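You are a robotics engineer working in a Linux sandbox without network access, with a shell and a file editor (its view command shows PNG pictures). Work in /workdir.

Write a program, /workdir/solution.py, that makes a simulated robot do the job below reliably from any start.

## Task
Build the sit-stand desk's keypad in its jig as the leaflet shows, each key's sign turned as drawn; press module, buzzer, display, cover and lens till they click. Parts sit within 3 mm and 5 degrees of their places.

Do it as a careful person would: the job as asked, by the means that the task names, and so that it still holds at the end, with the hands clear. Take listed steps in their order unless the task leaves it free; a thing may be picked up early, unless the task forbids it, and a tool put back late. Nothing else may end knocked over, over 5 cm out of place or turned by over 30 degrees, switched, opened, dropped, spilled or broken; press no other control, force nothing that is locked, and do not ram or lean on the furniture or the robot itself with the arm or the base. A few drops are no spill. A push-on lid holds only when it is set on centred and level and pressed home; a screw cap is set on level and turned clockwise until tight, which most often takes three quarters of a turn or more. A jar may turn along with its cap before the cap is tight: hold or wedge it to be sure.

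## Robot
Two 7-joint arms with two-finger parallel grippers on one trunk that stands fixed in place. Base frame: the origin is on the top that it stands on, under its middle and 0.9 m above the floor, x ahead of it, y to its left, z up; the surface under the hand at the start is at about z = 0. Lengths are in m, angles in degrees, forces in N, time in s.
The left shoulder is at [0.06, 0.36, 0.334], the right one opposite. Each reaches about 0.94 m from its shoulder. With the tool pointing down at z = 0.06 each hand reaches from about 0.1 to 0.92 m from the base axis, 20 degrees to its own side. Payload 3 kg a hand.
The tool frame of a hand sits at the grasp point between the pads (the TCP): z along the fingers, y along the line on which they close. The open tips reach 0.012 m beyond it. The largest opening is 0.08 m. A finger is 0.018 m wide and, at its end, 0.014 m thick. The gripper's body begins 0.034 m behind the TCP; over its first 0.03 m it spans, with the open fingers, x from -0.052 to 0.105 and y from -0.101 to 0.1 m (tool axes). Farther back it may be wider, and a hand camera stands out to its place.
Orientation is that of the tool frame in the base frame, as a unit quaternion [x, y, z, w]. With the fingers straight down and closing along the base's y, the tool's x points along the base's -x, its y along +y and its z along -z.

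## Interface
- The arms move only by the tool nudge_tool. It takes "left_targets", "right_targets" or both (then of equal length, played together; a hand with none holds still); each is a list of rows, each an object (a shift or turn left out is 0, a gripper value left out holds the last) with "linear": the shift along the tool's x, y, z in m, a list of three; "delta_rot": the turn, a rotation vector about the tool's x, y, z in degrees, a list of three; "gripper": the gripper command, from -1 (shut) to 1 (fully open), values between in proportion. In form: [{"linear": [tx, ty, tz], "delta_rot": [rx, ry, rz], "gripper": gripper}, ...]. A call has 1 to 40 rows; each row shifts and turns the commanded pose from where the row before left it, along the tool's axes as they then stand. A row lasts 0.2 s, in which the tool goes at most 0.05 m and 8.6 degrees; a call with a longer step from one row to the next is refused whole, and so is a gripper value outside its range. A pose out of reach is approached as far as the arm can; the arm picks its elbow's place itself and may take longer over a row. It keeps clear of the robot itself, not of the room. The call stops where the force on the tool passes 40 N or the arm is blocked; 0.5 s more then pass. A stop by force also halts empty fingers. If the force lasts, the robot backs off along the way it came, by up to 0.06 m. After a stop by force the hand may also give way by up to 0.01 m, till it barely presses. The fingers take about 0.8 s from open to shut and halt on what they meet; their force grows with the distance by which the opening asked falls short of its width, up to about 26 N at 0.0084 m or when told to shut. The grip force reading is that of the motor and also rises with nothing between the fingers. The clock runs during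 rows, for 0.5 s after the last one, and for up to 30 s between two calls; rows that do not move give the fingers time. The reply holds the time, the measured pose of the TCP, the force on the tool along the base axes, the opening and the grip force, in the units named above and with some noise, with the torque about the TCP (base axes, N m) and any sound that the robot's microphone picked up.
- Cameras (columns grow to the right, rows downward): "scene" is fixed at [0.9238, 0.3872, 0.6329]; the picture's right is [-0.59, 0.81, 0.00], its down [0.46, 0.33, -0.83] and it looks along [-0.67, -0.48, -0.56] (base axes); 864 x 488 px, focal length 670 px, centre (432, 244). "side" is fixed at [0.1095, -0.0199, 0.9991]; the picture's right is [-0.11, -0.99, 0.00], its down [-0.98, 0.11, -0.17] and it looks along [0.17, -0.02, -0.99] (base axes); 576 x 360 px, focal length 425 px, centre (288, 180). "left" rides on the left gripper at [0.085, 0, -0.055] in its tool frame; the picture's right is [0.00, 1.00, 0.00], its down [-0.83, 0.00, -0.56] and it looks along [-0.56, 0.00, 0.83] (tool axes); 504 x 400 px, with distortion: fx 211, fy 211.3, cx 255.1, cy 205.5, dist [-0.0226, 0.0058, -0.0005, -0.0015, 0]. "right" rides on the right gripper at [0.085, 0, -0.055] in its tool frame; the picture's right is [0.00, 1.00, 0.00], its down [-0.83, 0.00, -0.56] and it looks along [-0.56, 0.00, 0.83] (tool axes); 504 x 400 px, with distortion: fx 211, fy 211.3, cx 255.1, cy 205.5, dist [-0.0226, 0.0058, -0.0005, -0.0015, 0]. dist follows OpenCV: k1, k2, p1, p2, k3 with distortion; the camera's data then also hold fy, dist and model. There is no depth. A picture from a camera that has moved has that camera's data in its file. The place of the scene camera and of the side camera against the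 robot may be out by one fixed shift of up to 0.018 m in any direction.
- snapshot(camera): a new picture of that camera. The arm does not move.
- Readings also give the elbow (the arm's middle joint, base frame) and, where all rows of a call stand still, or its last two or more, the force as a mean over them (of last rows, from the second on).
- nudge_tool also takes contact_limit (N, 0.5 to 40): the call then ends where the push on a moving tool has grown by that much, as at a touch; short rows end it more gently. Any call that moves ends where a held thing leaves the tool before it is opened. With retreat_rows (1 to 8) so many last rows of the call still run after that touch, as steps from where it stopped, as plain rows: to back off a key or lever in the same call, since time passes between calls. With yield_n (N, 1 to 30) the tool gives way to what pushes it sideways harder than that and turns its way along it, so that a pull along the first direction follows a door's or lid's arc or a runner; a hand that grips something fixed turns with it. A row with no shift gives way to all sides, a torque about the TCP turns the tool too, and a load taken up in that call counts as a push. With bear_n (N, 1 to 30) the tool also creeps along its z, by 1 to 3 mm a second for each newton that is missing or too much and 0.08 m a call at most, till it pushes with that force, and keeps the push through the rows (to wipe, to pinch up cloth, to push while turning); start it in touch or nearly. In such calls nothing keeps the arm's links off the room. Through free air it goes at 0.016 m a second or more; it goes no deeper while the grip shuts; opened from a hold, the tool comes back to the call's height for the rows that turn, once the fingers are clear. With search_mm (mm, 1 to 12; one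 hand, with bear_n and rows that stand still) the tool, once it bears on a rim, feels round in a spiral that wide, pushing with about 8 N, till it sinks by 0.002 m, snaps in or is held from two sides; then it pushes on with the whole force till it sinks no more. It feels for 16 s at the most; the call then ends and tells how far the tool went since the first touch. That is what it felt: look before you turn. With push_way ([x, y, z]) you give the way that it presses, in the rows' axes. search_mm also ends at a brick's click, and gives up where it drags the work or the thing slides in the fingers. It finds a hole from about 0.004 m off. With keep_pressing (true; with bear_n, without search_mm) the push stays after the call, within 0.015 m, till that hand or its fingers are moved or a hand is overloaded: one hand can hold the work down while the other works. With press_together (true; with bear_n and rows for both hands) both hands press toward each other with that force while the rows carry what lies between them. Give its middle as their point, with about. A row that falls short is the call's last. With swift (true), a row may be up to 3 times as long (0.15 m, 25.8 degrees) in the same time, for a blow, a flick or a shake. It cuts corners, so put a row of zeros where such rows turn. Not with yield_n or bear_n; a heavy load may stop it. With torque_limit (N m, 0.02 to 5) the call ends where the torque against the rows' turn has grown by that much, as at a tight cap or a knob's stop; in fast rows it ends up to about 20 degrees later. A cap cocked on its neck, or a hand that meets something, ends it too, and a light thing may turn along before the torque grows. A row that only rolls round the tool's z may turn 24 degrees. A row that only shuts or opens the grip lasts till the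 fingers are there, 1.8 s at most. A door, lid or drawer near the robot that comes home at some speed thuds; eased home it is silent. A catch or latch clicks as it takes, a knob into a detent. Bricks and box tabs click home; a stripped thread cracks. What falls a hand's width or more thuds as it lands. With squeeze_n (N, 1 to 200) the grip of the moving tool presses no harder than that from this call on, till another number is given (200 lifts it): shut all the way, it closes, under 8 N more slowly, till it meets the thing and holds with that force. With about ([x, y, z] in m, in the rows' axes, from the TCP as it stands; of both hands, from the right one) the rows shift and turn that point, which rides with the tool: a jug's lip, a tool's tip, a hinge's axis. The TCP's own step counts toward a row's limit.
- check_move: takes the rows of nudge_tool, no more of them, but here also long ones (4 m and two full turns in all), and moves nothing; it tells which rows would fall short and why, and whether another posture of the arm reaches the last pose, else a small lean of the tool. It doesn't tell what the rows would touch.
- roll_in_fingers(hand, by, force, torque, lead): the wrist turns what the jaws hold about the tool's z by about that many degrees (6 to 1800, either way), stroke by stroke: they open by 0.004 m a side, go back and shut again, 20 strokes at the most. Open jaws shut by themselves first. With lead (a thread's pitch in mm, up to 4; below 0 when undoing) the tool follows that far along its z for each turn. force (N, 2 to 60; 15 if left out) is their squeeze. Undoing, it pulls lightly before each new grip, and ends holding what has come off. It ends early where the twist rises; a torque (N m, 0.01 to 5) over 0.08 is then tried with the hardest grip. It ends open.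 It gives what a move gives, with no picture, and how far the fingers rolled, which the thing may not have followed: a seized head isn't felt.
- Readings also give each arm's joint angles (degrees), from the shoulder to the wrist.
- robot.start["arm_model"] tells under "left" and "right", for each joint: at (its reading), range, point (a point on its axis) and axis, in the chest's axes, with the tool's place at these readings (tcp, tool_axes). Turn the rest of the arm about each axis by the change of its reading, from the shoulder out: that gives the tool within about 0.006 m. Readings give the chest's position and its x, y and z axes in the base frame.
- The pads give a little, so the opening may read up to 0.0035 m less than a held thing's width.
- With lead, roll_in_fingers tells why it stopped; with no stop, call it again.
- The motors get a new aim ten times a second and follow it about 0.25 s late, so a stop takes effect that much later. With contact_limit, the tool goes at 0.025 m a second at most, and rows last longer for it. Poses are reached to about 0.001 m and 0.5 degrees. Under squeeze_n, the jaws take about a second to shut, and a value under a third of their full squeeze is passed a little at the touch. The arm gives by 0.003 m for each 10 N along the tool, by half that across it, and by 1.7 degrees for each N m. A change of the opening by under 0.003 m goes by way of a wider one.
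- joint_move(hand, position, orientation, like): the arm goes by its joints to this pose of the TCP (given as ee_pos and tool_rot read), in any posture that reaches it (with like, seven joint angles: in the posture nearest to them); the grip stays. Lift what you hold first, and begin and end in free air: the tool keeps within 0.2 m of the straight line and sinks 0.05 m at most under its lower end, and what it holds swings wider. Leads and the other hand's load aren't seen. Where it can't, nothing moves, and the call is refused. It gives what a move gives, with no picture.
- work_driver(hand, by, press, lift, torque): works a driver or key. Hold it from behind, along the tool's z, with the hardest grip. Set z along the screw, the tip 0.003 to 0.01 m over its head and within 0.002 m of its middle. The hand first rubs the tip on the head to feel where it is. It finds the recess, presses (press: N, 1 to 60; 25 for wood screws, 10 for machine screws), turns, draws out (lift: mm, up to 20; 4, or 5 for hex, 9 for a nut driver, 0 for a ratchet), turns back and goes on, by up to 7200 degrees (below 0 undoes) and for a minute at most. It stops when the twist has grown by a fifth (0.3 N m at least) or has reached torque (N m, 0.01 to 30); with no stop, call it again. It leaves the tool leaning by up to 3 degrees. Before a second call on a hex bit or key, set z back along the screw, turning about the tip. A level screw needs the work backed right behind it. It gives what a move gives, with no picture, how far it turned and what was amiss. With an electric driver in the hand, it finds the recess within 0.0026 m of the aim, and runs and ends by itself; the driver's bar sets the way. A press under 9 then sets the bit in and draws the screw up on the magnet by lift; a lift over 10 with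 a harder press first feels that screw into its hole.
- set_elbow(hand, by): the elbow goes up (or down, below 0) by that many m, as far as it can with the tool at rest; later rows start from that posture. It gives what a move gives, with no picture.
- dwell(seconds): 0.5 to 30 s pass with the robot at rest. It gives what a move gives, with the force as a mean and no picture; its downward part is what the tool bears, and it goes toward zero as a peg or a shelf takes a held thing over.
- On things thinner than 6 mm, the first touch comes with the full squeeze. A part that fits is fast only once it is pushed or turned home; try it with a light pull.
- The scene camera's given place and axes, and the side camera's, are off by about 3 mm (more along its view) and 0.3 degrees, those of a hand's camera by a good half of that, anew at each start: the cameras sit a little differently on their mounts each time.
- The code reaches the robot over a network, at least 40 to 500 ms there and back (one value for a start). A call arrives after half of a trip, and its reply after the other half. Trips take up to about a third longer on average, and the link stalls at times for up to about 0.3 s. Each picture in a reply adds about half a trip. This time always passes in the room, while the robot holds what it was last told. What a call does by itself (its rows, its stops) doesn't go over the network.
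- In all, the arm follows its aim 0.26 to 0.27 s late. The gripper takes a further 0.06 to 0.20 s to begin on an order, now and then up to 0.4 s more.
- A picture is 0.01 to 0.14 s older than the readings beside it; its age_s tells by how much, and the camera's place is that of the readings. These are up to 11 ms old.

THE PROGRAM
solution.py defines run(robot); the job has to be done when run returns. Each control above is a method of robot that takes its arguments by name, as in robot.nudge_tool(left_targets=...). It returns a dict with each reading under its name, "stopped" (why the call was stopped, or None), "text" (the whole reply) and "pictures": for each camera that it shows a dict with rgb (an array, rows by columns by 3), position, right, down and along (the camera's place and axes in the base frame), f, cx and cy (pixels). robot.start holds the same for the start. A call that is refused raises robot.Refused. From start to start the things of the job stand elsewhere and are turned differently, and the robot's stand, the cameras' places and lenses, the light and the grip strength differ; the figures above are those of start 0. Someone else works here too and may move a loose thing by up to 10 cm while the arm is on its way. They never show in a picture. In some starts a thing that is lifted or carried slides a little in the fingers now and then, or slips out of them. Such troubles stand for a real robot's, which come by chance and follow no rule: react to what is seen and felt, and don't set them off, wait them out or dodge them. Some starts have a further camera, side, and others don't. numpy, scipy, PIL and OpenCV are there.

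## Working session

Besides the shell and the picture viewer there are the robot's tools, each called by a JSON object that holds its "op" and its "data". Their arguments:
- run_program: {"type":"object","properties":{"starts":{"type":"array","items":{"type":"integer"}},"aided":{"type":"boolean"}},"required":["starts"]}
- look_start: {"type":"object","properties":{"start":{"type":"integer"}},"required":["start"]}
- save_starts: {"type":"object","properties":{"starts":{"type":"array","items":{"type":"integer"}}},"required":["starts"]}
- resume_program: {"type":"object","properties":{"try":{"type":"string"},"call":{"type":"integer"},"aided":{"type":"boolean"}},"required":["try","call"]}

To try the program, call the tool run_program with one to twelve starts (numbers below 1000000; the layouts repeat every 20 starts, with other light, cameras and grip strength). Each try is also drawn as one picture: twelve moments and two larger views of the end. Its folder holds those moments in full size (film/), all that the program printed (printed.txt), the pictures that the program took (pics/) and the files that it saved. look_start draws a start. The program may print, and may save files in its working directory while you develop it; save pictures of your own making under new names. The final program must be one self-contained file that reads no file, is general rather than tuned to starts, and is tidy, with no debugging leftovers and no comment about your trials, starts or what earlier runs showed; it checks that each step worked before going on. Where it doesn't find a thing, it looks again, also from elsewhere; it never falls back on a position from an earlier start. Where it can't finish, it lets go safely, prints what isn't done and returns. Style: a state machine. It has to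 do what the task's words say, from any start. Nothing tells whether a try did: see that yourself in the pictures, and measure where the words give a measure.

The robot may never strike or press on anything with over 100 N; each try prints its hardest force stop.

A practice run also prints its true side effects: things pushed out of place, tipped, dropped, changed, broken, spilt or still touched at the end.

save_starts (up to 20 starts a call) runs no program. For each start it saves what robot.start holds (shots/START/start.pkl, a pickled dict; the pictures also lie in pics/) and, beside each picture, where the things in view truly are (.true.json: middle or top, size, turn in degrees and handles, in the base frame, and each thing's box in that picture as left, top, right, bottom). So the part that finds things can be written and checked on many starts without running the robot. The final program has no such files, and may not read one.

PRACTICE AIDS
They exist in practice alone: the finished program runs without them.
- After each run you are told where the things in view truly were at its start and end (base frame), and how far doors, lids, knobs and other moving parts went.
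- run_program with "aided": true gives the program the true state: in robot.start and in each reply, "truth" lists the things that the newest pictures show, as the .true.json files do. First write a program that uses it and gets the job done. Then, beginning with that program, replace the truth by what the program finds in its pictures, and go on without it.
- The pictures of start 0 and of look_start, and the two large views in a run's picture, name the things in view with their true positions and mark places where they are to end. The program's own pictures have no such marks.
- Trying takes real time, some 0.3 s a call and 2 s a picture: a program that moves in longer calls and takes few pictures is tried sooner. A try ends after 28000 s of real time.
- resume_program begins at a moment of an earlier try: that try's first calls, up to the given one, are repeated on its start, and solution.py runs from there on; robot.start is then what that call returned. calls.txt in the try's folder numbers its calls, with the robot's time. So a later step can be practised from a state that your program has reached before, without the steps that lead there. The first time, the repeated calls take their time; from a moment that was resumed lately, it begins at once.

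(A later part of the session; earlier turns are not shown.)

```bash
cd /workdir; cat src/g_plan.py
```

```text
# ---------------------------------------------------------------- planning grasps and routes

HOVER = 35 * MM                 # how far from a grasp the hand stops to look
CORRIDOR = (1, 0.6, 0.4, 0.25, 0.12)        # shares of that way, at which it is checked for room
CARRY_HEIGHT = 46 * MM          # of the lowest point of hand and load
LEAST_HEIGHT = 34 * MM          # the same, where the arm has no room to rise
PITCHES = np.arange(-26, 51, 2)
LEANS = (0, -26, -18, -10, 10, 20, 30, 38, 44, 49)
DEPTHS = (6, 8.5, 10, 11.2, 12.2, 13)       # mm from a thing's middle back to the TCP
SLIPS = (0, -15, 15, -30, 30, -45, 45)      # mm by which the pads may sit off a long thing's middle
WIDEST = 0.066
PAD = 9 * MM                    # half the width of a finger


@dataclass(eq=False)
class Plan:
    arm: Arm
    thing: Thing
    grasp: np.ndarray
    cost: float
    risk: float = 0                     # the share of the cost that comes of a poor hold or a strained arm
    spares: tuple = (14, 7)             # mm by which the fingers may open wider than the thing
    opening: float = 0                  # of the fingers as they come down
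    seat: np.ndarray = None             # the thing's pose on the keypad; None if it is only to be laid down better
    seating: np.ndarray = None          # the tool's pose as it puts the thing in
    bar: float = 0                      # the width of a bar by which the thing is taken

    @property
    def tools(self):
        return [self.grasp] if self.seat is None else [self.seating, self.grasp]


def upright_grasp(kind, yaw, slip=0):
    """The tool's pose in the frame of a part that it holds from above, some mm off its middle."""
    return tool_pose((0, 0, kind.tips * MM + TIP), yaw) @ make_pose(slip * MM * X)


def grip_of(thing, tool):
    """The thing's pose in the tool frame once the pads have squared it."""
    grip = inverse(tool) @ thing.pose
    axes = grip[:3, :3].T
    if thing.kind.body.round and abs(axes[2, 1]) < 0.7:
        axis = Y - axes[2] * axes[2, 1]
    else:
        axis = max([*axes, *-axes], key=lambda axis: axis[1])
    rotation, centre = turn(swing(axis, Y)), apply(grip, thing.kind.shape.centre)
    return make_pose(centre * [1, 0, 1] - rotation @ centre, rotation) @ grip


def width_in(kind, grip):
    """How wide a thing is between the pads."""
    points = apply(grip, kind.shape.skin)
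    between = (np.abs(points[:, 0]) < PAD) & (points[:, 2] < TIP)
    return 2 * np.abs(points[between, 1]).max(initial=0)


def bite_in(kind, grip):
    """How far inside their rims both pads touch a thing."""
    x, y, z = apply(grip, kind.sides).T
    inside = np.minimum(PAD - np.abs(x), TIP - z)
    return min(inside[y > y.max() - 0.1 * MM].max(), inside[y < y.min() + 0.1 * MM].max())


def best_pitch(grip):
    """The pitch at which the hand lays a held thing down most nearly upright, and the tilt that remains."""
    ups = np.sin(np.radians(PITCHES)) * grip[0, 2] - np.cos(np.radians(PITCHES)) * grip[2, 2]
    tilts = np.degrees(np.arccos(np.clip(ups, -1, 1)))
    best = (tilts + 0.2 * np.abs(PITCHES)).argmin()
    return PITCHES[best], tilts[best]


def inward(pose):
    """The pose moved to the open middle of the work place."""
    return make_pose((0.37, np.clip(pose[1, 3], -0.2, 0.2), pose[2, 3]), pose[:3, :3])


def closing_lines(thing):
    """The directions along which the fingers can close on a thing, each with a cost."""
    axes = thing.pose[:3, :3].T
    if not thing.kind.body.round:
        exact = [axis for axis, size in zip(axes, thing.kind.shape.size) if size < WIDEST]
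    elif abs(axes[2, 2]) > 0.8:
        exact = [turn(axes[2], angle) @ axes[0] for angle in range(0, 180, 15)]
    else:
        exact = [unit(np.cross(Z, axes[2])), axes[2]]
    lines = []
    for line in exact:
        level = unit(line * [1, 1, 0])
        if abs(line[2]) < 0.55:
            lines += [(line, 0.0)] + [(level, 1.0)] * int(abs(line[2]) > 0.1)
            if not thing.kind.body.round or abs(axes[2, 2]) <= 0.8:
                lines += [(turn(Z, skew) @ level, 4.0) for skew in (-18, 18)]
    return lines


def holds_on(thing):
    """Plain tool poses in which the pads close on a thing, each with a cost."""
    kind = thing.kind
    point = apply(thing.pose, kind.body.pose[:3, 3])
    floor = apply(thing.pose, kind.shape.skin)[:, 2].min() - RISER * (kind in RISERS)
    for (line, cost), sign, pitch in itertools.product(closing_lines(thing), (1, -1), LEANS if kind.small else (0,)):
        across = sign * line
        along = turn(across, pitch) @ unit(across * across[2] - Z)
        front = np.cross(across, along)
        middle = make_pose(point + 0.8 * PAD * front * front[2], np.c_[front, across, along])
        for slip, depth in itertools.product((0,) if kind.small else SLIPS, DEPTHS):
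            grasp = middle @ make_pose(np.array([slip, 0, -depth]) * MM)
            if grasp[2, 3] + TIP * along[2] - PAD * abs(front[2]) > floor - 2 * MM:
                yield grasp, cost + abs(pitch) / 60 + depth / 50 + abs(slip) / 30


def rate_hold(kind, grip):
    """The cost of the tilt with which a held thing comes down, and the risk of too small a bite."""
    laying, tilt = best_pitch(grip)
    bite = bite_in(kind, grip) / MM
    return max(0, tilt - 15) / 5 + abs(laying) / 60, max(0, 3.5 + kind.body.round - bite) + 8 * max(0, 1.7 - bite)


class Planner:
    """Finds grasps, places and routes that touch nothing."""

    def __init__(self, bench, arms):
        self.bench, self.arms = bench, arms

    def fits(self, tool, opening, obstacles, held=None, grip=None, margin=0.4 * MM):
        return is_clear(apply(tool, hand_points(opening, held, grip)), obstacles, margin)

    def opening_for(self, plan, obstacles):
        """How far to open the fingers for a plan's grasp; None if there is no room for it."""
        thing, grasp = plan.thing, plan.grasp
        width = plan.bar or width_in(thing.kind, inverse(grasp) @ thing.pose)
        own = [] if plan.bar else thing.blocks()
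        for opening in width + np.array(plan.spares) * MM:
            if (opening <= FULL_OPENING and self.fits(grasp, opening, obstacles + own)
                    and all(self.fits(backed_off(grasp, share * HOVER), opening, obstacles) for share in CORRIDOR)):
                closed = plan.bar or width_in(thing.kind, grip_of(thing, grasp))
                if all(self.fits(grasp, less, obstacles) for less in np.linspace(closed, width, 3)):
                    return opening
        return None

    def detour(self, arm, grasp):
        """The cost of getting to a grasp from where the arm is."""
        distance, angle = gap_between(arm.pose, backed_off(grasp, HOVER))
        if distance < 0.012 and angle < 12:
            return -1.5 + angle / 20
        return 0.5 * distance + angle / 500 + 0.4 * arm.resting

    def has_room(self, step, tool, width):
        """Whether the hand can let a part go at its place."""
        lifted = shifted(tool, Z * MM * max(0, step.floor + 1 - step.kind.tips))
        return 0 < width < WIDEST and self.fits(lifted, width + 6 * MM, self.bench.obstacles())

    def seatings(self, step):
        """The tool poses in which the hand has room to put a part in, by their yaw and slip on the part."""
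        kind, place = step.kind, self.bench.place_of(step)
        if self.bench.is_buried(step):
            return {}
        grasps = {(yaw, slip): upright_grasp(kind, yaw, slip)
                  for yaw in range(0, 360, 90 if kind.period else 30) for slip in ((0, -3, 3) if kind.small else SLIPS)}
        return {key: place @ grasp for key, grasp in grasps.items()
                if self.has_room(step, place @ grasp, width_in(kind, inverse(grasp)))}

    def plans(self, step, things):
        """Series of plans that bring a step on, from the plainest to the riskiest."""
        seatings = self.seatings(step)
        direct = self.direct_plans(step, things, seatings)
        yield self.with_room(direct)
        if not seatings:
            place = Thing(step.kind, self.bench.place_of(step))
            things = [thing for thing in self.bench.loose if thing.distance_to(place) < 0.03]
        plain, tight = cache(self.shifting_plans), cache(self.tight_plans)

        def within(risk, make_plans, things, *more):
            return [plan for thing in things for plan in make_plans(thing, *more) if plan.risk < risk]

        for risk in (4, 12):
            if step.kind.small or not seatings or risk > 4:
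                yield self.with_room(within(risk, plain, things))
                yield self.with_room(within(risk, tight, things))
            others = self.in_the_way(direct + within(risk, plain, things) + within(risk, tight, things, True))
            yield self.with_room(within(risk, plain, others))
            yield self.with_room(within(risk, tight, others))

    def with_room(self, plans):
        """Those of the plans for whose grasp there is room, the best first."""
        obstacles = cache(self.bench.obstacles)
        for plan in sorted(plans, key=lambda plan: plan.cost):
            plan.opening = self.opening_for(plan, obstacles(plan.thing))
            if plan.opening:
                yield plan

    def in_the_way(self, plans):
        """The fewest and smallest loose things that have to go before there is room for one of the plans."""
        fixed = self.bench.fixtures()
        hopeful = (plan for plan in sorted(plans, key=lambda plan: plan.cost) if self.opening_for(plan, fixed))
        crowds = [[other for other in self.bench.loose
                   if other is not plan.thing and not self.opening_for(plan, other.blocks(MM))]
                  for plan in itertools.islice(hopeful, 30)]
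        return min(filter(None, crowds), key=lambda crowd: sum(other.kind.shape.size[0] for other in crowd), default=[])

    def direct_plans(self, step, things, seatings):
        """Plans in which the hand takes a part and puts it straight in.

        Where room is short, the hand grips a little higher or off the middle, or sets down aside of a long part.
        """
        kind, plans = step.kind, []
        offsets = [np.array([0, aside, -lift]) for aside in ((0,) if kind.small else (0, -7, 7, -11, 11))
                   for lift in (0, 0.8, 1.6)]
        for arm in self.arms:
            efforts = {key: arm.effort(tool) + 0.5 * (key[0] % 180 != 0) for key, tool in seatings.items()}
            easiest = sorted((key for key in efforts if efforts[key] < 10), key=efforts.get)
            for thing, yaw, slip in itertools.product([thing for thing in things if tilt_of(thing.pose) < 35],
                                                      range(0, 360, 90 if kind.period else 15),
                                                      {slip for _, slip in easiest}):
                grasp = thing.pose @ upright_grasp(kind, yaw, slip)
                strain = arm.strain(grasp, kind.shape.size[1] + 10 * MM)
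                cost = strain + self.detour(arm, grasp) + abs(slip) / (2.5 if kind.small else 15)
                keys = [key for key in easiest if key[1] == slip and (key[0] - yaw) % (kind.period or 1) == 0]
                plans += [Plan(arm, thing, grasp @ make_pose(offset * MM), cost + efforts[key] + np.abs(offset) @ [0, 0.2, 1],
                               seat=step.pose @ flat_pose(NEITHER, key[0] - yaw), seating=seatings[key])
                          for key in keys[:4] if strain < 4 for offset in offsets]
        return plans

    def bar_plans(self, thing):
        """Plans in which the fingers reach into two key holes, to shift a long part by the bar between them."""
        if thing.kind not in BARS or tilt_of(thing.pose) > 15:
            return []
        at, width = BARS[thing.kind]
        grasps = [thing.pose @ make_pose(at * X) @ upright_grasp(thing.kind, yaw) for yaw in (90, 270)]
        return [Plan(arm, thing, grasp, arm.effort(grasp) + self.detour(arm, grasp), arm.effort(grasp),
                     spares=(11,), bar=width) for arm in self.arms for grasp in grasps]

    def shifting_plans(self, thing):
        """Plans in which the hand takes a thing any way it can, to lay it down free and more upright."""
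        plans = self.bar_plans(thing)
        for grasp, cost in holds_on(thing):
            tilt, risk = rate_hold(thing.kind, grip_of(thing, grasp))
            for arm in self.arms:
                strain = arm.strain(grasp, thing.kind.shape.size[1] + 14 * MM)
                plans.append(Plan(arm, thing, grasp, cost + tilt + risk + strain + self.detour(arm, grasp), risk + strain))
        return plans

    def tight_plans(self, thing, alone=False):
        """Shifting plans for a small thing in a tight spot, or for that spot without the other loose things.

        From each side, the grasp with the most room is sought. The pads may hold the thing by their rim, and the
        hand may be set aside of it, so that one finger sweeps it to the middle as the fingers close.
        """
        kind, centre = thing.kind, thing.centre
        obstacles = [block for block in (self.bench.fixtures() if alone else self.bench.obstacles(but=thing))
                     if block.distance(centre[None])[0] < 0.18]

        def plans_at(values):
            yaw, pitch, slip, aside, depth, spare = values
            aside -= np.clip(aside, -15, 15)        # so that the search also finds the plain, centred grasp
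            grasp = tool_pose(centre, yaw, pitch) @ make_pose(np.array([slip, aside, -depth]) * MM)
            grip, loose = grip_of(thing, grasp), inverse(grasp) @ thing.pose
            opening, closed = width_in(kind, loose) + spare * MM, width_in(kind, grip)
            points = np.r_[hand_points(opening), finger_skin(round(closed / MM))]
            room = min(clearance(apply(grasp, points), obstacles, 1.5 * MM), FULL_OPENING + 1.5 * MM - opening) / MM
            cost, risk = rate_hold(kind, grip)
            risk += (abs(aside) / 30 + (aside != 0) * (0.5 + risk) + max(0, 8 - spare) / 3
                     + 1.5 - room + 20 * max(0, 0.6 - room) + (gap_between(grip, loose)[1] / 15) ** 2
                     + max(self.arms[0].crowding(grasp, width) for width in (opening, closed)))
            efforts = [min(arm.effort(grasp), 30) for arm in self.arms]
            return [Plan(arm, thing, grasp, cost / 3 + risk + effort, risk + effort, (spare,))
                    for arm, effort in zip(self.arms, efforts)]

        plans = []
        for yaw in range(0, 360, 60) if kind.small else ():
            ranges = [(yaw, yaw + 60), (-32, 58), (-14, 10), (-48, 48), (4, 15), (3, 10)]
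            best = differential_evolution(lambda values: min(plan.cost for plan in plans_at(values)), ranges,
                                          maxiter=40, popsize=7, tol=0, seed=0, polish=False)
            plans += plans_at(best.x)
        for plan in plans:
            plan.cost += self.detour(plan.arm, plan.grasp)
        return plans

    def layings(self, arm, held, grip, opening):
        """Tool poses that lay a held thing down on a free spot of the mat, the best first."""
        bench, shape = self.bench, held.kind.shape
        spots = np.array([[x, y, MAT_TOP + 4 * MM] for x in np.arange(0.22, 0.47, 0.015)
                          for y in np.arange(-0.36, 0.37, 0.02)])
        room = np.min([block.distance(spots) for block in bench.solids() + bench.risers + [bench.leaflet]]
                      + [-bench.mat.distance(spots - Z) + 0.01], axis=0)
        worth = np.minimum(room, 0.06) - 0.1 * np.abs(spots[:, :2] - (0.36, 0.05 * arm.sign)).sum(1)
        spots = [spots[i] for i in np.argsort(-worth) if room[i] > shape.size[1] / 2 + 0.012]
        things = [block for block in bench.obstacles() if block is not TABLE and block is not bench.mat]
        points = hand_points(opening + 0.01, held, grip)
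        for pitch in best_pitch(grip)[0] * np.array([1, 0.8, 0.5]):
            turned = [tool_pose(NEITHER, yaw, pitch) for yaw in range(0, 360, 30 if held.kind.small else 90)]
            turned = [shifted(tool, -np.r_[apply(tool @ grip, shape.centre)[:2], apply(tool, points)[:, 2].min()])
                      for tool in turned]
            for spot in spots:
                tools = [shifted(tool, spot - 4 * MM * Z) for tool in turned]
                tools = [tool for tool in tools if arm.effort(tool) < 2.5
                         and bench.mat.distance(apply(tool @ grip, shape.skin) - Z).max() < -3 * MM
                         and is_clear(apply(tool, points), things, 3 * MM)]
                yield from sorted(tools, key=arm.effort)[:2]

    def is_free_way(self, arm, start, goals, points, margin=4 * MM):
        obstacles = self.bench.obstacles()
        return all(is_clear(apply(pose, points), obstacles, margin) for pose in arm.path(start, goals, 0.025, 12)[:-1])

    def routes(self, arm, goal, opening, held=None, grip=None):
        """Lists of poses by which the hand gets to a goal, the lowest and shortest first."""
        points = hand_points(opening, held, grip)

        def raised(pose, height):
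            return shifted(pose, Z * max(0, height - apply(pose, points)[:, 2].min()))

        for height in CARRY_HEIGHT + np.array([0, 0.03, 0.09]) + 0.02 * (held is not None and not held.kind.small):
            first, last = raised(arm.aim, height), raised(goal, height)
            ways = [[first, *by_way, last]
                    for by_way in ([], [inward(first)], [inward(last)], [inward(first), inward(last)])]
            if not all(np.array_equal(arm.roomy(pose), pose) for pose in (first, last)):
                ways.insert(0, [raised(arm.aim, LEAST_HEIGHT), arm.roomy(first), arm.roomy(last), raised(goal, LEAST_HEIGHT)])
            for way in ways:
                if self.is_free_way(arm, way[0], way[1:], points):
                    yield [*way, goal]
```

```bash
cd /workdir; cat src/e_bench.py src/d_search.py
```

```text
# ---------------------------------------------------------------- the work place

TABLE = Block.of((-1000, 2000), (-2000, 2000), (-1000, TABLE_TOP / MM))
MAST = [Block.of((-50, 50), (-50, 50), (0, 62), round=True), Block.of((-5, 45), (-25, 25), (0, 900), round=True),
        Block.of((-40, 74), (-27, 27), (85, 110))]
SURROUNDINGS = [Block.of((-1000, 2000), (side * 610, side * 2000), (0, 100)) for side in (-1, 1)]
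HAND = [Block.of((-24, 24), (-102, 102), (-50, -34)), Block.of((-33, 33), (-102, 102), (-110, -50)),
        Block.of((-52, -28), (-18, 18), (-82, -46)), Block.of((30, 112), (-26, 26), (-100, -46)),
        Block.of((-55, 55), (-55, 55), (-260, -100), round=True)]
# An arm keeps its fingers and these balls on its hand (x, y, z and radius in mm) out of the posts round each base.
BALLS = np.array([(x, y, z, 14.5) for x in (-7, 7) for y in range(-87, 88, 29) for z in (-45, -90)]
                 + [(x, y, z, radius) for y in (-12, 0, 12)
                    for x, z, radius in ((96, -49, 0), (107.5, -65, 0), (-47.5, -50.5, 7.5))]) * MM
SEARCH_ORDER = [(BOARD, COVER, FRAME), (LENS, DISPLAY, SIT, STAND, DOME), (MODULE, ARROW), (BUZZER,)]
LAYERS = (17 * MM, 24 * MM, 37 * MM)    # where the tops of things lie: on the mat, on other things, on the keypad
HOLLOW = (FRAME, COVER)
FOUND, SURE = 0.47, 0.56                # the least score at which a thing counts as seen, and one that leaves no doubt


@cache
def finger_skin(opening_mm):
    return np.concatenate([block.skin(2.5 * MM) for block in finger_blocks(opening_mm * MM)])


@cache
def hand_skin(opening_mm):
    """Points over the fingers and, with a margin, over the rest of the hand."""
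    return np.concatenate([finger_skin(opening_mm)] + [block.at(np.eye(4), 1.5 * MM).skin(9 * MM) for block in HAND])


@cache
def hand_balls(opening_mm):
    fingers = np.concatenate([block.skin(6 * MM) for block in finger_blocks(opening_mm * MM)])
    return np.r_[BALLS, np.pad(fingers, ((0, 0), (0, 1)))]


def posts_round(base):
    """The foot and column of an arm, and the wider collar that sits a little off their axis."""
    collar = base + np.array([5.2, -6.4 * np.sign(base[1])]) * MM
    return [Block(make_pose([*centre, height * MM]), np.array([radius, radius, half]) * MM, round=True)
            for centre, radius, height, half in ((base, 72, 200, 200), (collar, 93.3, 96, 64.5))]


def hand_points(opening, held=None, grip=None):
    points = hand_skin(round(opening / MM))
    return points if held is None else np.r_[points, apply(grip, held.kind.shape.skin)]


def clearance(points, blocks, enough):
    """The least distance between points and blocks, as far as it is less than enough."""
    points = points[np.argsort(points[:, 2])]
    for block in blocks:
        low, high = block.bounds
        near = points[:np.searchsorted(points[:, 2], high[2] + enough)]
        near = near[((near > low - enough) & (near < high + enough)).all(1)]
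        if len(near):
            enough = min(enough, block.distance(near).min())
    return enough


def is_clear(points, blocks, margin):
    return clearance(points, blocks, margin) >= margin


class Bench:
    """What is known of the work place."""

    def __init__(self):
        self.mat = self.leaflet = self.jig = None
        self.risers = []
        self.loose = []
        self.built = {}         # for each step that is done, its part
        self.mistaken = []      # things that a closer look did not bear out
        self.least = FOUND      # the score that a thing needs; it is eased while a part stays unfound

    def assembly(self):
        return [] if self.jig is None else [Thing(JIG, self.jig), *self.built.values()]

    def place_of(self, step):
        """Where a step's part belongs, going by the part that guides it."""
        keypad = self.jig
        for other, thing in self.built.items():
            if thing.kind is step.guide:
                keypad = thing.pose @ inverse(other.pose)
        return flat_pose([*keypad[:2, 3], BOARD_SEAT], yaw_of(keypad)) @ step.pose

    def line_up(self, guide, views, blocks):
        """Measures a guide anew, since the keypad has some play in its jig."""
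        for thing in self.built.values():
            if thing.kind is guide:
                others = [block for other in self.built.values() if other is not thing for block in other.blocks(MM)]
                fit = fit_shape(guide.shape, thing.pose, views, (1, 1, 0.05, 0.02, 0.02, 0.3), (3, 2, 1.5), blocks + others)
                if fit.count > 40 and fit.score > 0.55:
                    thing.pose = fit.pose

    def measure_placed(self, step, views):
        """The part of a step as it lies at its place."""
        kind, shape = step.kind, step.kind.shape
        self.line_up(step.guide, views, shape.blocks_at(self.place_of(step), 2 * MM))
        place = self.place_of(step)
        blocks = [block for other, thing in self.built.items()
                  if other is not step and thing.kind not in (BOARD, COVER) for block in thing.blocks()]

        def fit_from(start):
            return fit_shape(shape, slide(shape, start, views, 2 * MM, blocks).pose, views,
                             (1, 1, 1, 3, 3, 2), (3, 2, 1.5), blocks)

        fit = max((fit_from(shifted(place, rise * MM * Z)) for rise in (0, 2, 4, 6)),
                  key=lambda fit: fit.score - 10 * abs(fit.pose[2, 3] - place[2, 3]))
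        turned = [fit_from(shape.turned(fit.pose, rotation)) for rotation in lookalikes(kind)[1:] if rotation[2, 2] > 0]
        fit = max([fit] + [other for other in turned if other.score > fit.score + 0.05], key=lambda fit: fit.score)
        return as_thing(kind, fit, views, blocks, 0.0)

    def record(self, step, pose):
        """Notes a step as done, with its part lying level at its seat."""
        height = self.place_of(step)[2, 3]
        self.built[step] = Thing(step.kind, flat_pose([*pose[:2, 3], height], yaw_of(pose)))

    def offset(self, step, thing):
        """How far a thing is from a step's place: sideways, upward, and its turn or tilt in degrees."""
        pose = inverse(self.place_of(step)) @ thing.pose
        yaw = wrap(yaw_of(pose), step.kind.period) if step.kind.period else 0
        return np.linalg.norm(pose[:2, 3]), pose[2, 3], max(abs(yaw), tilt_of(pose))

    def is_on_place(self, step, thing):
        """Whether a thing lies over a step's place, if not yet home."""
        return np.less(self.offset(step, thing), (step.play * MM, 6 * MM, 20)).all()

    def is_buried(self, step):
        """Whether a loose thing lies where a step's part belongs."""
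        return any(thing.overlaps(Thing(step.kind, self.place_of(step))) for thing in self.loose)

    def solids(self, but=None):
        """The blocks of the jig and of all parts."""
        return [block for thing in self.assembly() + self.loose if thing is not but for block in thing.blocks()]

    def fixtures(self):
        """The blocks of all that is not to be moved."""
        standing = [block.at(np.eye(4), 3 * MM) for block in [*MAST, *SURROUNDINGS, self.leaflet] if block]
        built = [block for thing in self.assembly() for block in thing.blocks()]
        return [block for block in [TABLE, self.mat] if block] + self.risers + standing + built

    def obstacles(self, but=None):
        return self.fixtures() + [block for thing in self.loose if thing is not but for block in thing.blocks(MM)]

    def missing(self):
        kinds = [step.kind for step in STEPS if step not in self.built]
        for thing in self.loose:
            if thing.kind in kinds:
                kinds.remove(thing.kind)
        return kinds

    def beyond_mat(self, place):
        """How far a place lies outside the mat's outline, and the direction away from the mat."""
        distances = self.mat.distance(np.r_[place[:2], -1] + MM * np.array([NEITHER, X, Y]))
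        return distances[0], unit(np.r_[distances[1:] - distances[0], 0])

    def ground(self):
        """The table, and the mat as far as it surely reaches."""
        return [TABLE, self.mat.at(np.eye(4), -3 * MM * (X + Y))]

    def supports(self, kind, place, rotation, but=None):
        """The levels and slopes on which a thing may rest at a place."""
        radius = np.linalg.norm(kind.shape.size[:2]) / 2 + 6 * MM
        beyond, outward = self.beyond_mat(place)
        found = []
        if beyond < radius:
            found += [(MAT_TOP, NEITHER)] + [(MAT_TOP + RISER, NEITHER)] * (kind in RISERS)
        if beyond > -radius:
            found.append((TABLE_TOP, NEITHER))
        if abs(beyond) < radius:
            found += [(TABLE_TOP, np.cross(Z, outward) * slope) for slope in ((12, 24) if kind.small else (4, 10, 17))]
        footprint = apply(kind.shape.resting(place, rotation, 0), kind.shape.skin)[::5] * [1, 1, 0]
        tops = sorted({round(block.pose[2, 3] + block.half[2], 3) for block in self.solids(but) + self.risers
                       if block.distance(footprint + block.pose[2, 3] * Z).min() < 2 * MM})
        found += [(top, NEITHER) for top in tops]
        if tops:
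            along, across = rotation[:, :2].T
            leans = [18 * X, 18 * Y] if kind.small else [9 * along, 18 * along, 28 * along, 5 * across]
            found += [(level, sign * lean) for level in (found[0][0], *tops[:2]) for lean in leans for sign in (1, -1)]
        return found

    def restings(self, kind, eye, point, rotation, but=None):
        """The poses in which a thing may rest whose top is seen from an eye toward a point."""
        shape, poses = kind.shape, []
        for level, slope in self.supports(kind, point, rotation, but):
            leaning = turn(slope) @ rotation
            top = apply(shape.resting(point, leaning, level), shape.centre)[2] + np.abs(rotation[2]) @ shape.size / 2
            place = eye + (point - eye) * (eye[2] - top) / (eye[2] - point[2])
            poses.append(shape.resting(place, leaning, level))
        return poses

    def lookalike_risers(self, kind):
        """The wooden risers have much the colour and the width of a dome on its side."""
        return [block.at(np.eye(4), 3 * MM) for block in self.risers if kind is DOME]

    def is_lookalike_rim(self, thing):
        """So has the jig's rim."""
        beyond = (np.abs(apply(inverse(self.jig), thing.centre)) - JIG.body.half)[:2].max()
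        return thing.kind is DOME and abs(thing.pose[2, 2]) < 0.7 and -12 * MM < beyond < 2 * MM

    def guesses(self, kind, count, views, top, taken):
        taken = taken + self.lookalike_risers(kind)
        sightings = [sighting for rest in rests_of(kind) for sighting in top.candidates(kind, rest, count, taken)]
        guesses = [recognise(kind, self.restings(kind, eye, point, rotation), best_views(point, views), self.ground())
                   for eye, point, rotation in sightings if best_views(point, views)]
        return [guess for guess in guesses if not self.is_lookalike_rim(guess)]

    def find_jig(self, views):
        """The jig's rough pose, from single pictures, since the cameras are not yet matched to each other."""
        fits = [fit_shape(JIG.shape, make_pose(point, rotation), [view], (4, 4, 3, 0.5, 0.5, 2), (6, 4, 3, 2, 1.5))
                for _, point, rotation in TopView(views, JIG_TOP).candidates(JIG, np.eye(3), 3, [self.leaflet])
                for view in best_views(point, views)]
        best = max(fits, key=lambda fit: fit.evidence, default=None)
        if best is None or best.score < 0.55:
            return None
        return flat_pose([*best.pose[:2, 3], JIG_TOP], -90 + wrap(yaw_of(best.pose) + 90, 180))

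    def taken(self, kind, layer):
        """The blocks over which a kind is not looked for in one of the layers."""
        things = [thing for thing in self.assembly() + self.loose
                  if (True, kind.small and thing.kind.small, thing.kind is kind)[layer]]
        return [self.leaflet] + [block for thing in things for block in thing.blocks(-2 * MM * bool(layer))]

    def is_credible(self, guess, layer):
        """Whether a guess is good enough and has room. Other things may reach into the hollow parts."""
        others = self.assembly() + self.loose
        if layer:
            sure = guess.kind in HOLLOW and guess.score > SURE
            others = [] if sure else [thing for thing in others if thing.kind is not FRAME]
        refuted = any(thing.kind is guess.kind and np.linalg.norm(thing.centre - guess.centre) < 8 * MM
                      for thing in self.mistaken)
        return guess.score > self.least and not refuted and not any(map(guess.overlaps, others))

    def search(self, views, layers=(0, 1, 2)):
        """Looks for the missing parts, and adds those that it finds."""
        for layer in layers:
            top = TopView(views, LAYERS[layer])
            for group in SEARCH_ORDER:
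                wanted = Counter(kind for kind in self.missing() if kind in group)
                guesses = [guess for kind, count in wanted.items() for guess in
                           self.guesses(kind, count + 1 + 2 * kind.small, views, top, self.taken(kind, layer))]
                for guess in sorted(guesses, key=lambda guess: -guess.score):
                    if guess.kind in self.missing() and self.is_credible(guess, layer):
                        self.add(guess)

    def add(self, thing):
        self.loose.append(thing)
        if thing.kind in RISERS and abs(thing.pose[2, 3] - MAT_TOP - RISER) < 2 * MM and tilt_of(thing.pose) < 2:
            if self.beyond_mat(thing.centre)[0] < 0 and np.linalg.norm(thing.centre - self.jig[:3, 3]) > 0.06:
                self.risers += [block.at(thing.pose) for block in RISERS[thing.kind]]

    def measure(self, thing, views):
        """Measures a loose thing anew from close pictures, or forgets it if they do not show it."""
        kind, centre = thing.kind, thing.centre
        blocks = self.solids(but=thing)
        upright = [turn(Z, yaw_of(thing.pose))] if tilt_of(thing.pose) < 45 else []
        starts = [thing.pose] + [kind.shape.resting(centre, rotation, level) for rotation in upright
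                                 for level, slope in self.supports(kind, centre, rotation, thing) if not slope.any()]
        best = recognise(kind, starts, views, self.ground(), blocks, 4 * MM, thing.tint)
        if best.score < 0.6 or tilt_of(best.pose) > 5:
            top = TopView(views, centre[2] + kind.shape.size[2] / 2, centre, kind.shape.size[0] / 2 + 0.03)
            for rest in rests_of(kind):
                for eye, point, rotation in top.candidates(kind, rest, 1, blocks + self.lookalike_risers(kind)):
                    starts = self.restings(kind, eye, point, rotation, thing)
                    guess = recognise(kind, starts, views, self.ground(), blocks, 4 * MM)
                    if guess.score > best.score + 0.03 and not self.is_lookalike_rim(guess):
                        best = guess
        if best.score > self.least:
            thing.pose, thing.score, thing.tint = best.pose, best.score, best.tint
        else:
            self.forget(thing)

    def forget(self, thing):
        self.loose.remove(thing)
        self.mistaken.append(thing)

    def drop_vanished(self, views):
        """Forgets the loose things that the pictures should show and do not."""
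        for thing in list(self.loose):
            near = [view for view in best_views(thing.centre, views) if np.linalg.norm(view.eye - thing.centre) < 0.2]
            if near:
                fit = fit_shape(thing.kind.shape, thing.pose, near, (2, 2, 1, 2, 2, 3), blocks=self.solids(but=thing))
                if fit.count > 30 and fit.score < 0.25:
                    self.forget(thing)


# ---------------------------------------------------------------- finding things in pictures

CUBE_TURNS = Rotation.create_group('O').as_matrix().round()
LEAFLET_SIZE = (420, 320)


@dataclass(eq=False)
class Thing:
    kind: Kind
    pose: np.ndarray
    score: float = 0.0
    tint: float = 0.0       # how well it has shown its colour so far; glare may hide it in a later picture

    @property
    def centre(self):
        return apply(self.pose, self.kind.shape.centre)

    def blocks(self, grow=0.0):
        return self.kind.shape.blocks_at(self.pose, grow)

    def distance_to(self, other):
        points = apply(self.pose, np.r_[self.kind.shape.skin, [self.kind.body.pose[:3, 3]]])
        return min(block.distance(points).min() for block in other.blocks())

    def overlaps(self, other):
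        return min(self.distance_to(other), other.distance_to(self)) < -2.5 * MM


class TopView:
    """Pictures laid flat on one level; each spot comes from the picture that sees it most steeply."""
    CELL = 1.5 * MM
    FLATTEST = 0.55

    def __init__(self, views, level, around=None, reach=0.22):
        middles = np.array([view.eye[:2] for view in views] if around is None else [around[:2]])
        self.level = level
        self.low = np.maximum(middles.min(0) - reach, (0.06, -0.57))
        high = np.minimum(middles.max(0) + reach, (0.6, 0.57))
        xs, ys = (np.arange(a, b, self.CELL) for a, b in zip(self.low, high))
        points = np.stack(np.broadcast_arrays(xs[None], ys[:, None], level), -1)
        self.rgb = np.ones(points.shape, np.float32)
        self.grain = np.zeros((*points.shape[:2], 2), np.float32)
        self.eyes = np.zeros(points.shape) + Z
        steepest = np.full(points.shape[:2], self.FLATTEST)
        for view in views:
            shown = cv2.erode(view.shows(points).astype(np.uint8), np.ones((3, 3)))
            steep = shown * unit(view.eye - points)[..., 2]
            rgb, better = view.colours(points).astype(np.float32), steep > steepest
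            self.rgb[better], self.eyes[better], steepest[better] = rgb[better], view.eye, steep[better]
            self.grain[better] = grain_of(rgb, 0.1)[better]
        self.grain = cv2.GaussianBlur(self.grain, (0, 0), 0.7)
        self.seen = steepest > self.FLATTEST

    def place(self, cells):
        return self.low + np.asarray(cells) * self.CELL

    def match(self, shape, rotation):
        """For each spot, how well the shape's outline fits with its centre there."""
        points, tangents = shape.seen_from(shape.centre + rotation.T @ [0.02, 0.02, 1])
        cells = np.round((points - shape.centre) @ rotation[:2].T / self.CELL).astype(int)
        doubled = -(tangents @ rotation[:2].T @ [1, 1j]) ** 2
        reach = np.abs(cells).max(0)
        stencil = np.zeros(2 * reach[::-1] + 1, complex)
        np.add.at(stencil, tuple((cells + reach).T[::-1]), doubled / np.abs(doubled).sum())
        return sum(cv2.filter2D(self.grain[..., i], -1, part.astype(np.float32), borderType=cv2.BORDER_CONSTANT)
                   for i, part in enumerate((stencil.real, stencil.imag)))

    def candidates(self, kind, rest, count, taken=()):
        """The likeliest sightings (eye, point, rotation) of a thing that lies with one of its sides up."""
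        size, upright = np.abs(rest) @ kind.shape.size, rest[2, 2] > 0.5
        if not kind.small:
            period = kind.period
        elif upright and abs(size[0] - size[1]) < MM:
            period = 90 if kind.period else 1
        else:
            period = 180
        yaws = np.arange(0, period, min(15, 0.4 / size[:2].max()))
        matches = np.array([self.match(kind.shape, turn(Z, yaw) @ rest) for yaw in yaws])
        width = int(size[:2].min() / self.CELL) | 1
        colour = cv2.blur(cv2.dilate(likeness(self.rgb, kind.colour).astype(np.float32), np.ones((5, 5))), (width, width))
        score = matches.max(0) * np.sqrt(np.clip(colour / 0.5, 0.1, 1))
        for block in taken:
            outline = (block.skin(0.01)[:, :2] - self.low) / self.CELL
            cv2.fillConvexPoly(score, cv2.convexHull(outline.round().astype(np.int32)), 0)
        peaks = np.argwhere((score == cv2.dilate(score, np.ones((width, width)))) & (score > 0.08))
        peaks = sorted(peaks, key=lambda cell: -score[tuple(cell)])[:count]
        doubts = (0, 90) if not upright and abs(size[0] - size[1]) < 3 * MM else (0,)
        return [(self.eyes[row, column], np.r_[self.place((column, row)), self.level],
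                 turn(Z, yaws[matches[:, row, column].argmax()] + more) @ rest)
                for row, column in peaks for more in doubts]


def locate_mat(views):
    top = TopView(views, MAT_TOP)
    mask = ((likeness(top.rgb, MAT_COLOUR) > 0.4) & top.seen).astype(np.uint8)
    _, labels, stats, _ = cv2.connectedComponentsWithStats(cv2.morphologyEx(mask, cv2.MORPH_OPEN, np.ones((5, 5))))
    large = 1 + np.flatnonzero(stats[1:, cv2.CC_STAT_AREA] * top.CELL ** 2 > 0.04 ** 2)
    if not len(large):
        return None
    centre, size, yaw = cv2.minAreaRect(np.argwhere(np.isin(labels, large))[:, ::-1].astype(np.float32))
    return Block(flat_pose([*top.place(centre), MAT_TOP - 1], yaw), np.r_[(np.array(size) + 2.5) * top.CELL / 2, 1])


def locate_leaflet(first, second):
    """The leaflet's stand as a block behind its printed face, from two pictures of it."""
    sift = cv2.SIFT_create(contrastThreshold=0.015)
    (spots1, marks1), (spots2, marks2) = (
        sift.detectAndCompute(cv2.cvtColor(view.rgb, cv2.COLOR_RGB2GRAY).astype(np.uint8), view.open)
        for view in (first, second))
    pairs = [a for a, b in cv2.BFMatcher().knnMatch(marks1, marks2, k=2) if a.distance < 0.85 * b.distance]
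    rays1 = first.rays([spots1[pair.queryIdx].pt for pair in pairs])
    rays2 = second.rays([spots2[pair.trainIdx].pt for pair in pairs])
    across, base = np.cross(rays1, rays2), second.eye - first.eye
    lengths = (np.cross(base, rays2) * across).sum(1) / ((across ** 2).sum(1) + 1e-12)
    points = first.eye + rays1 * lengths[:, None]
    points = points[(np.abs(unit(across) @ base) < 3 * MM) & (lengths > 0) & (lengths < 0.7) & (points[:, 2] > 0.03)]
    if len(points) < 12:
        return None
    triples = points[np.random.default_rng(0).integers(len(points), size=(500, 3))]
    normals = unit(np.cross(triples[:, 1] - triples[:, 0], triples[:, 2] - triples[:, 0]))
    near = np.abs(normals @ points.T - (normals * triples[:, 0]).sum(1, keepdims=True)) < 3 * MM
    face = points[near[(near.sum(1) * (np.abs(normals[:, 0]) > 0.5)).argmax()]]
    if len(face) < 12:
        return None
    normal = np.linalg.svd(face - face.mean(0))[2][2]
    normal *= np.sign(normal[0])
    sideways = unit(np.cross(Z, normal))
    pose = make_pose(face.mean(0), np.c_[normal, sideways, np.cross(normal, sideways)])
    span = apply(inverse(pose), face)[:, 1] / MM
    foot = -pose[2, 3] / pose[2, 2] / MM
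    width, height = LEAFLET_SIZE
    return Block.of((0, 100), (span.max() - width, span.min() + width), (foot, foot + height)).at(pose)


def rests_of(kind):
    """The ways in which a thing can lie, the flat one first."""
    if not kind.small:
        return [np.eye(3)]
    square = abs(kind.shape.size[0] - kind.shape.size[1]) < MM
    return [np.eye(3), turn(X, 90)] + ([] if square else [turn(Y, 90)])


@cache
def lookalikes(kind):
    """The turns that leave a thing's rough outline as it is, but not the thing itself."""
    found = []
    for rotation in sorted(CUBE_TURNS, key=lambda r: -np.trace(r) - 10 * r[2, 2]):
        same_outline = abs(rotation[2, 2]) == 1 and np.allclose(np.abs(rotation) @ kind.shape.size, kind.shape.size)
        is_new = all((other.T @ rotation)[2, 2] < 1 or wrap(yaw_of(other.T @ rotation), kind.period or 90)
                     for other in found)
        if same_outline and is_new and (rotation[2, 2] > 0 or kind.small or kind is FRAME):
            found.append(rotation)
    return found


def colour_share(kind, pose, views, blocks=()):
    """From 0 to 1: how well the better half of a thing's surface shows its colour."""
    points = apply(pose, kind.body.at(np.eye(4), -min(1.2 * MM, kind.body.half.min())).skin(kind.body.half.max() / 4))
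    shares = []
    for view in views:
        shown = points[view.shows(points, blocks)]
        if len(shown) > 5:
            values = np.sort(likeness(view.colours(shown), kind.colour))
            shares.append(values[len(values) // 2:].mean())
    return max(shares, default=0.0)


def best_views(point, views, count=3):
    shown = [view for view in views if view.shows(point + 5 * MM * np.array([X, -X, Y, -Y])).all()]
    return sorted(shown, key=lambda view: np.linalg.norm(view.eye - point))[:count]


def lies_flat(pose):
    return np.abs(pose[2, :3]).max() > 0.999


def as_thing(kind, fit, views, blocks, tint):
    """The thing that a fit stands for, with a score that also goes by its colour."""
    tint = max(tint, colour_share(kind, fit.pose, views, blocks))
    return Thing(kind, fit.pose, fit.score * min(1.0, 0.3 + 1.4 * tint), tint)


def recognise(kind, starts, views, ground, blocks=(), reach=6 * MM, tint=0.0):
    """The thing of a kind that best explains the pictures near some rough poses, without sinking into the ground."""
    shape = kind.shape

    def fit_from(start, freedom, reaches):
        fit = fit_shape(shape, start, views, freedom, reaches, blocks)
        sunk = min(0, *(block.distance(apply(fit.pose, shape.skin)).min() for block in ground))
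        return Fit(fit.pose, fit.score * np.exp(-(sunk / (3 * MM)) ** 4), fit.count)

    repeats = np.array([0, -1, 1] if kind is FRAME else [0]) * (KEYS_X[1] - KEYS_X[0]) * MM     # of its row of holes
    slid = [slide(shape, shape.turned(start @ make_pose(along * X), rotation), views, reach, blocks)
            for start in starts for along in repeats for rotation in lookalikes(kind)]
    fits = [fit_from(fit.pose, (2, 2, 0.2, 0.02, 0.02, 6) if lies_flat(fit.pose) else (2, 2, 1.5, 6, 6, 6), (3, 2, 1.5))
            for fit in sorted(slid, key=lambda fit: -fit.evidence)[:6]]
    fit = max(fits, key=lambda fit: fit.evidence * (1.1 if lies_flat(fit.pose) else 1))
    freer = fit_from(fit.pose, (1, 1, 1, 4, 4, 3), (2, 1.5))
    return as_thing(kind, freer if freer.score > fit.score + 0.06 else fit, views, blocks, tint)
```

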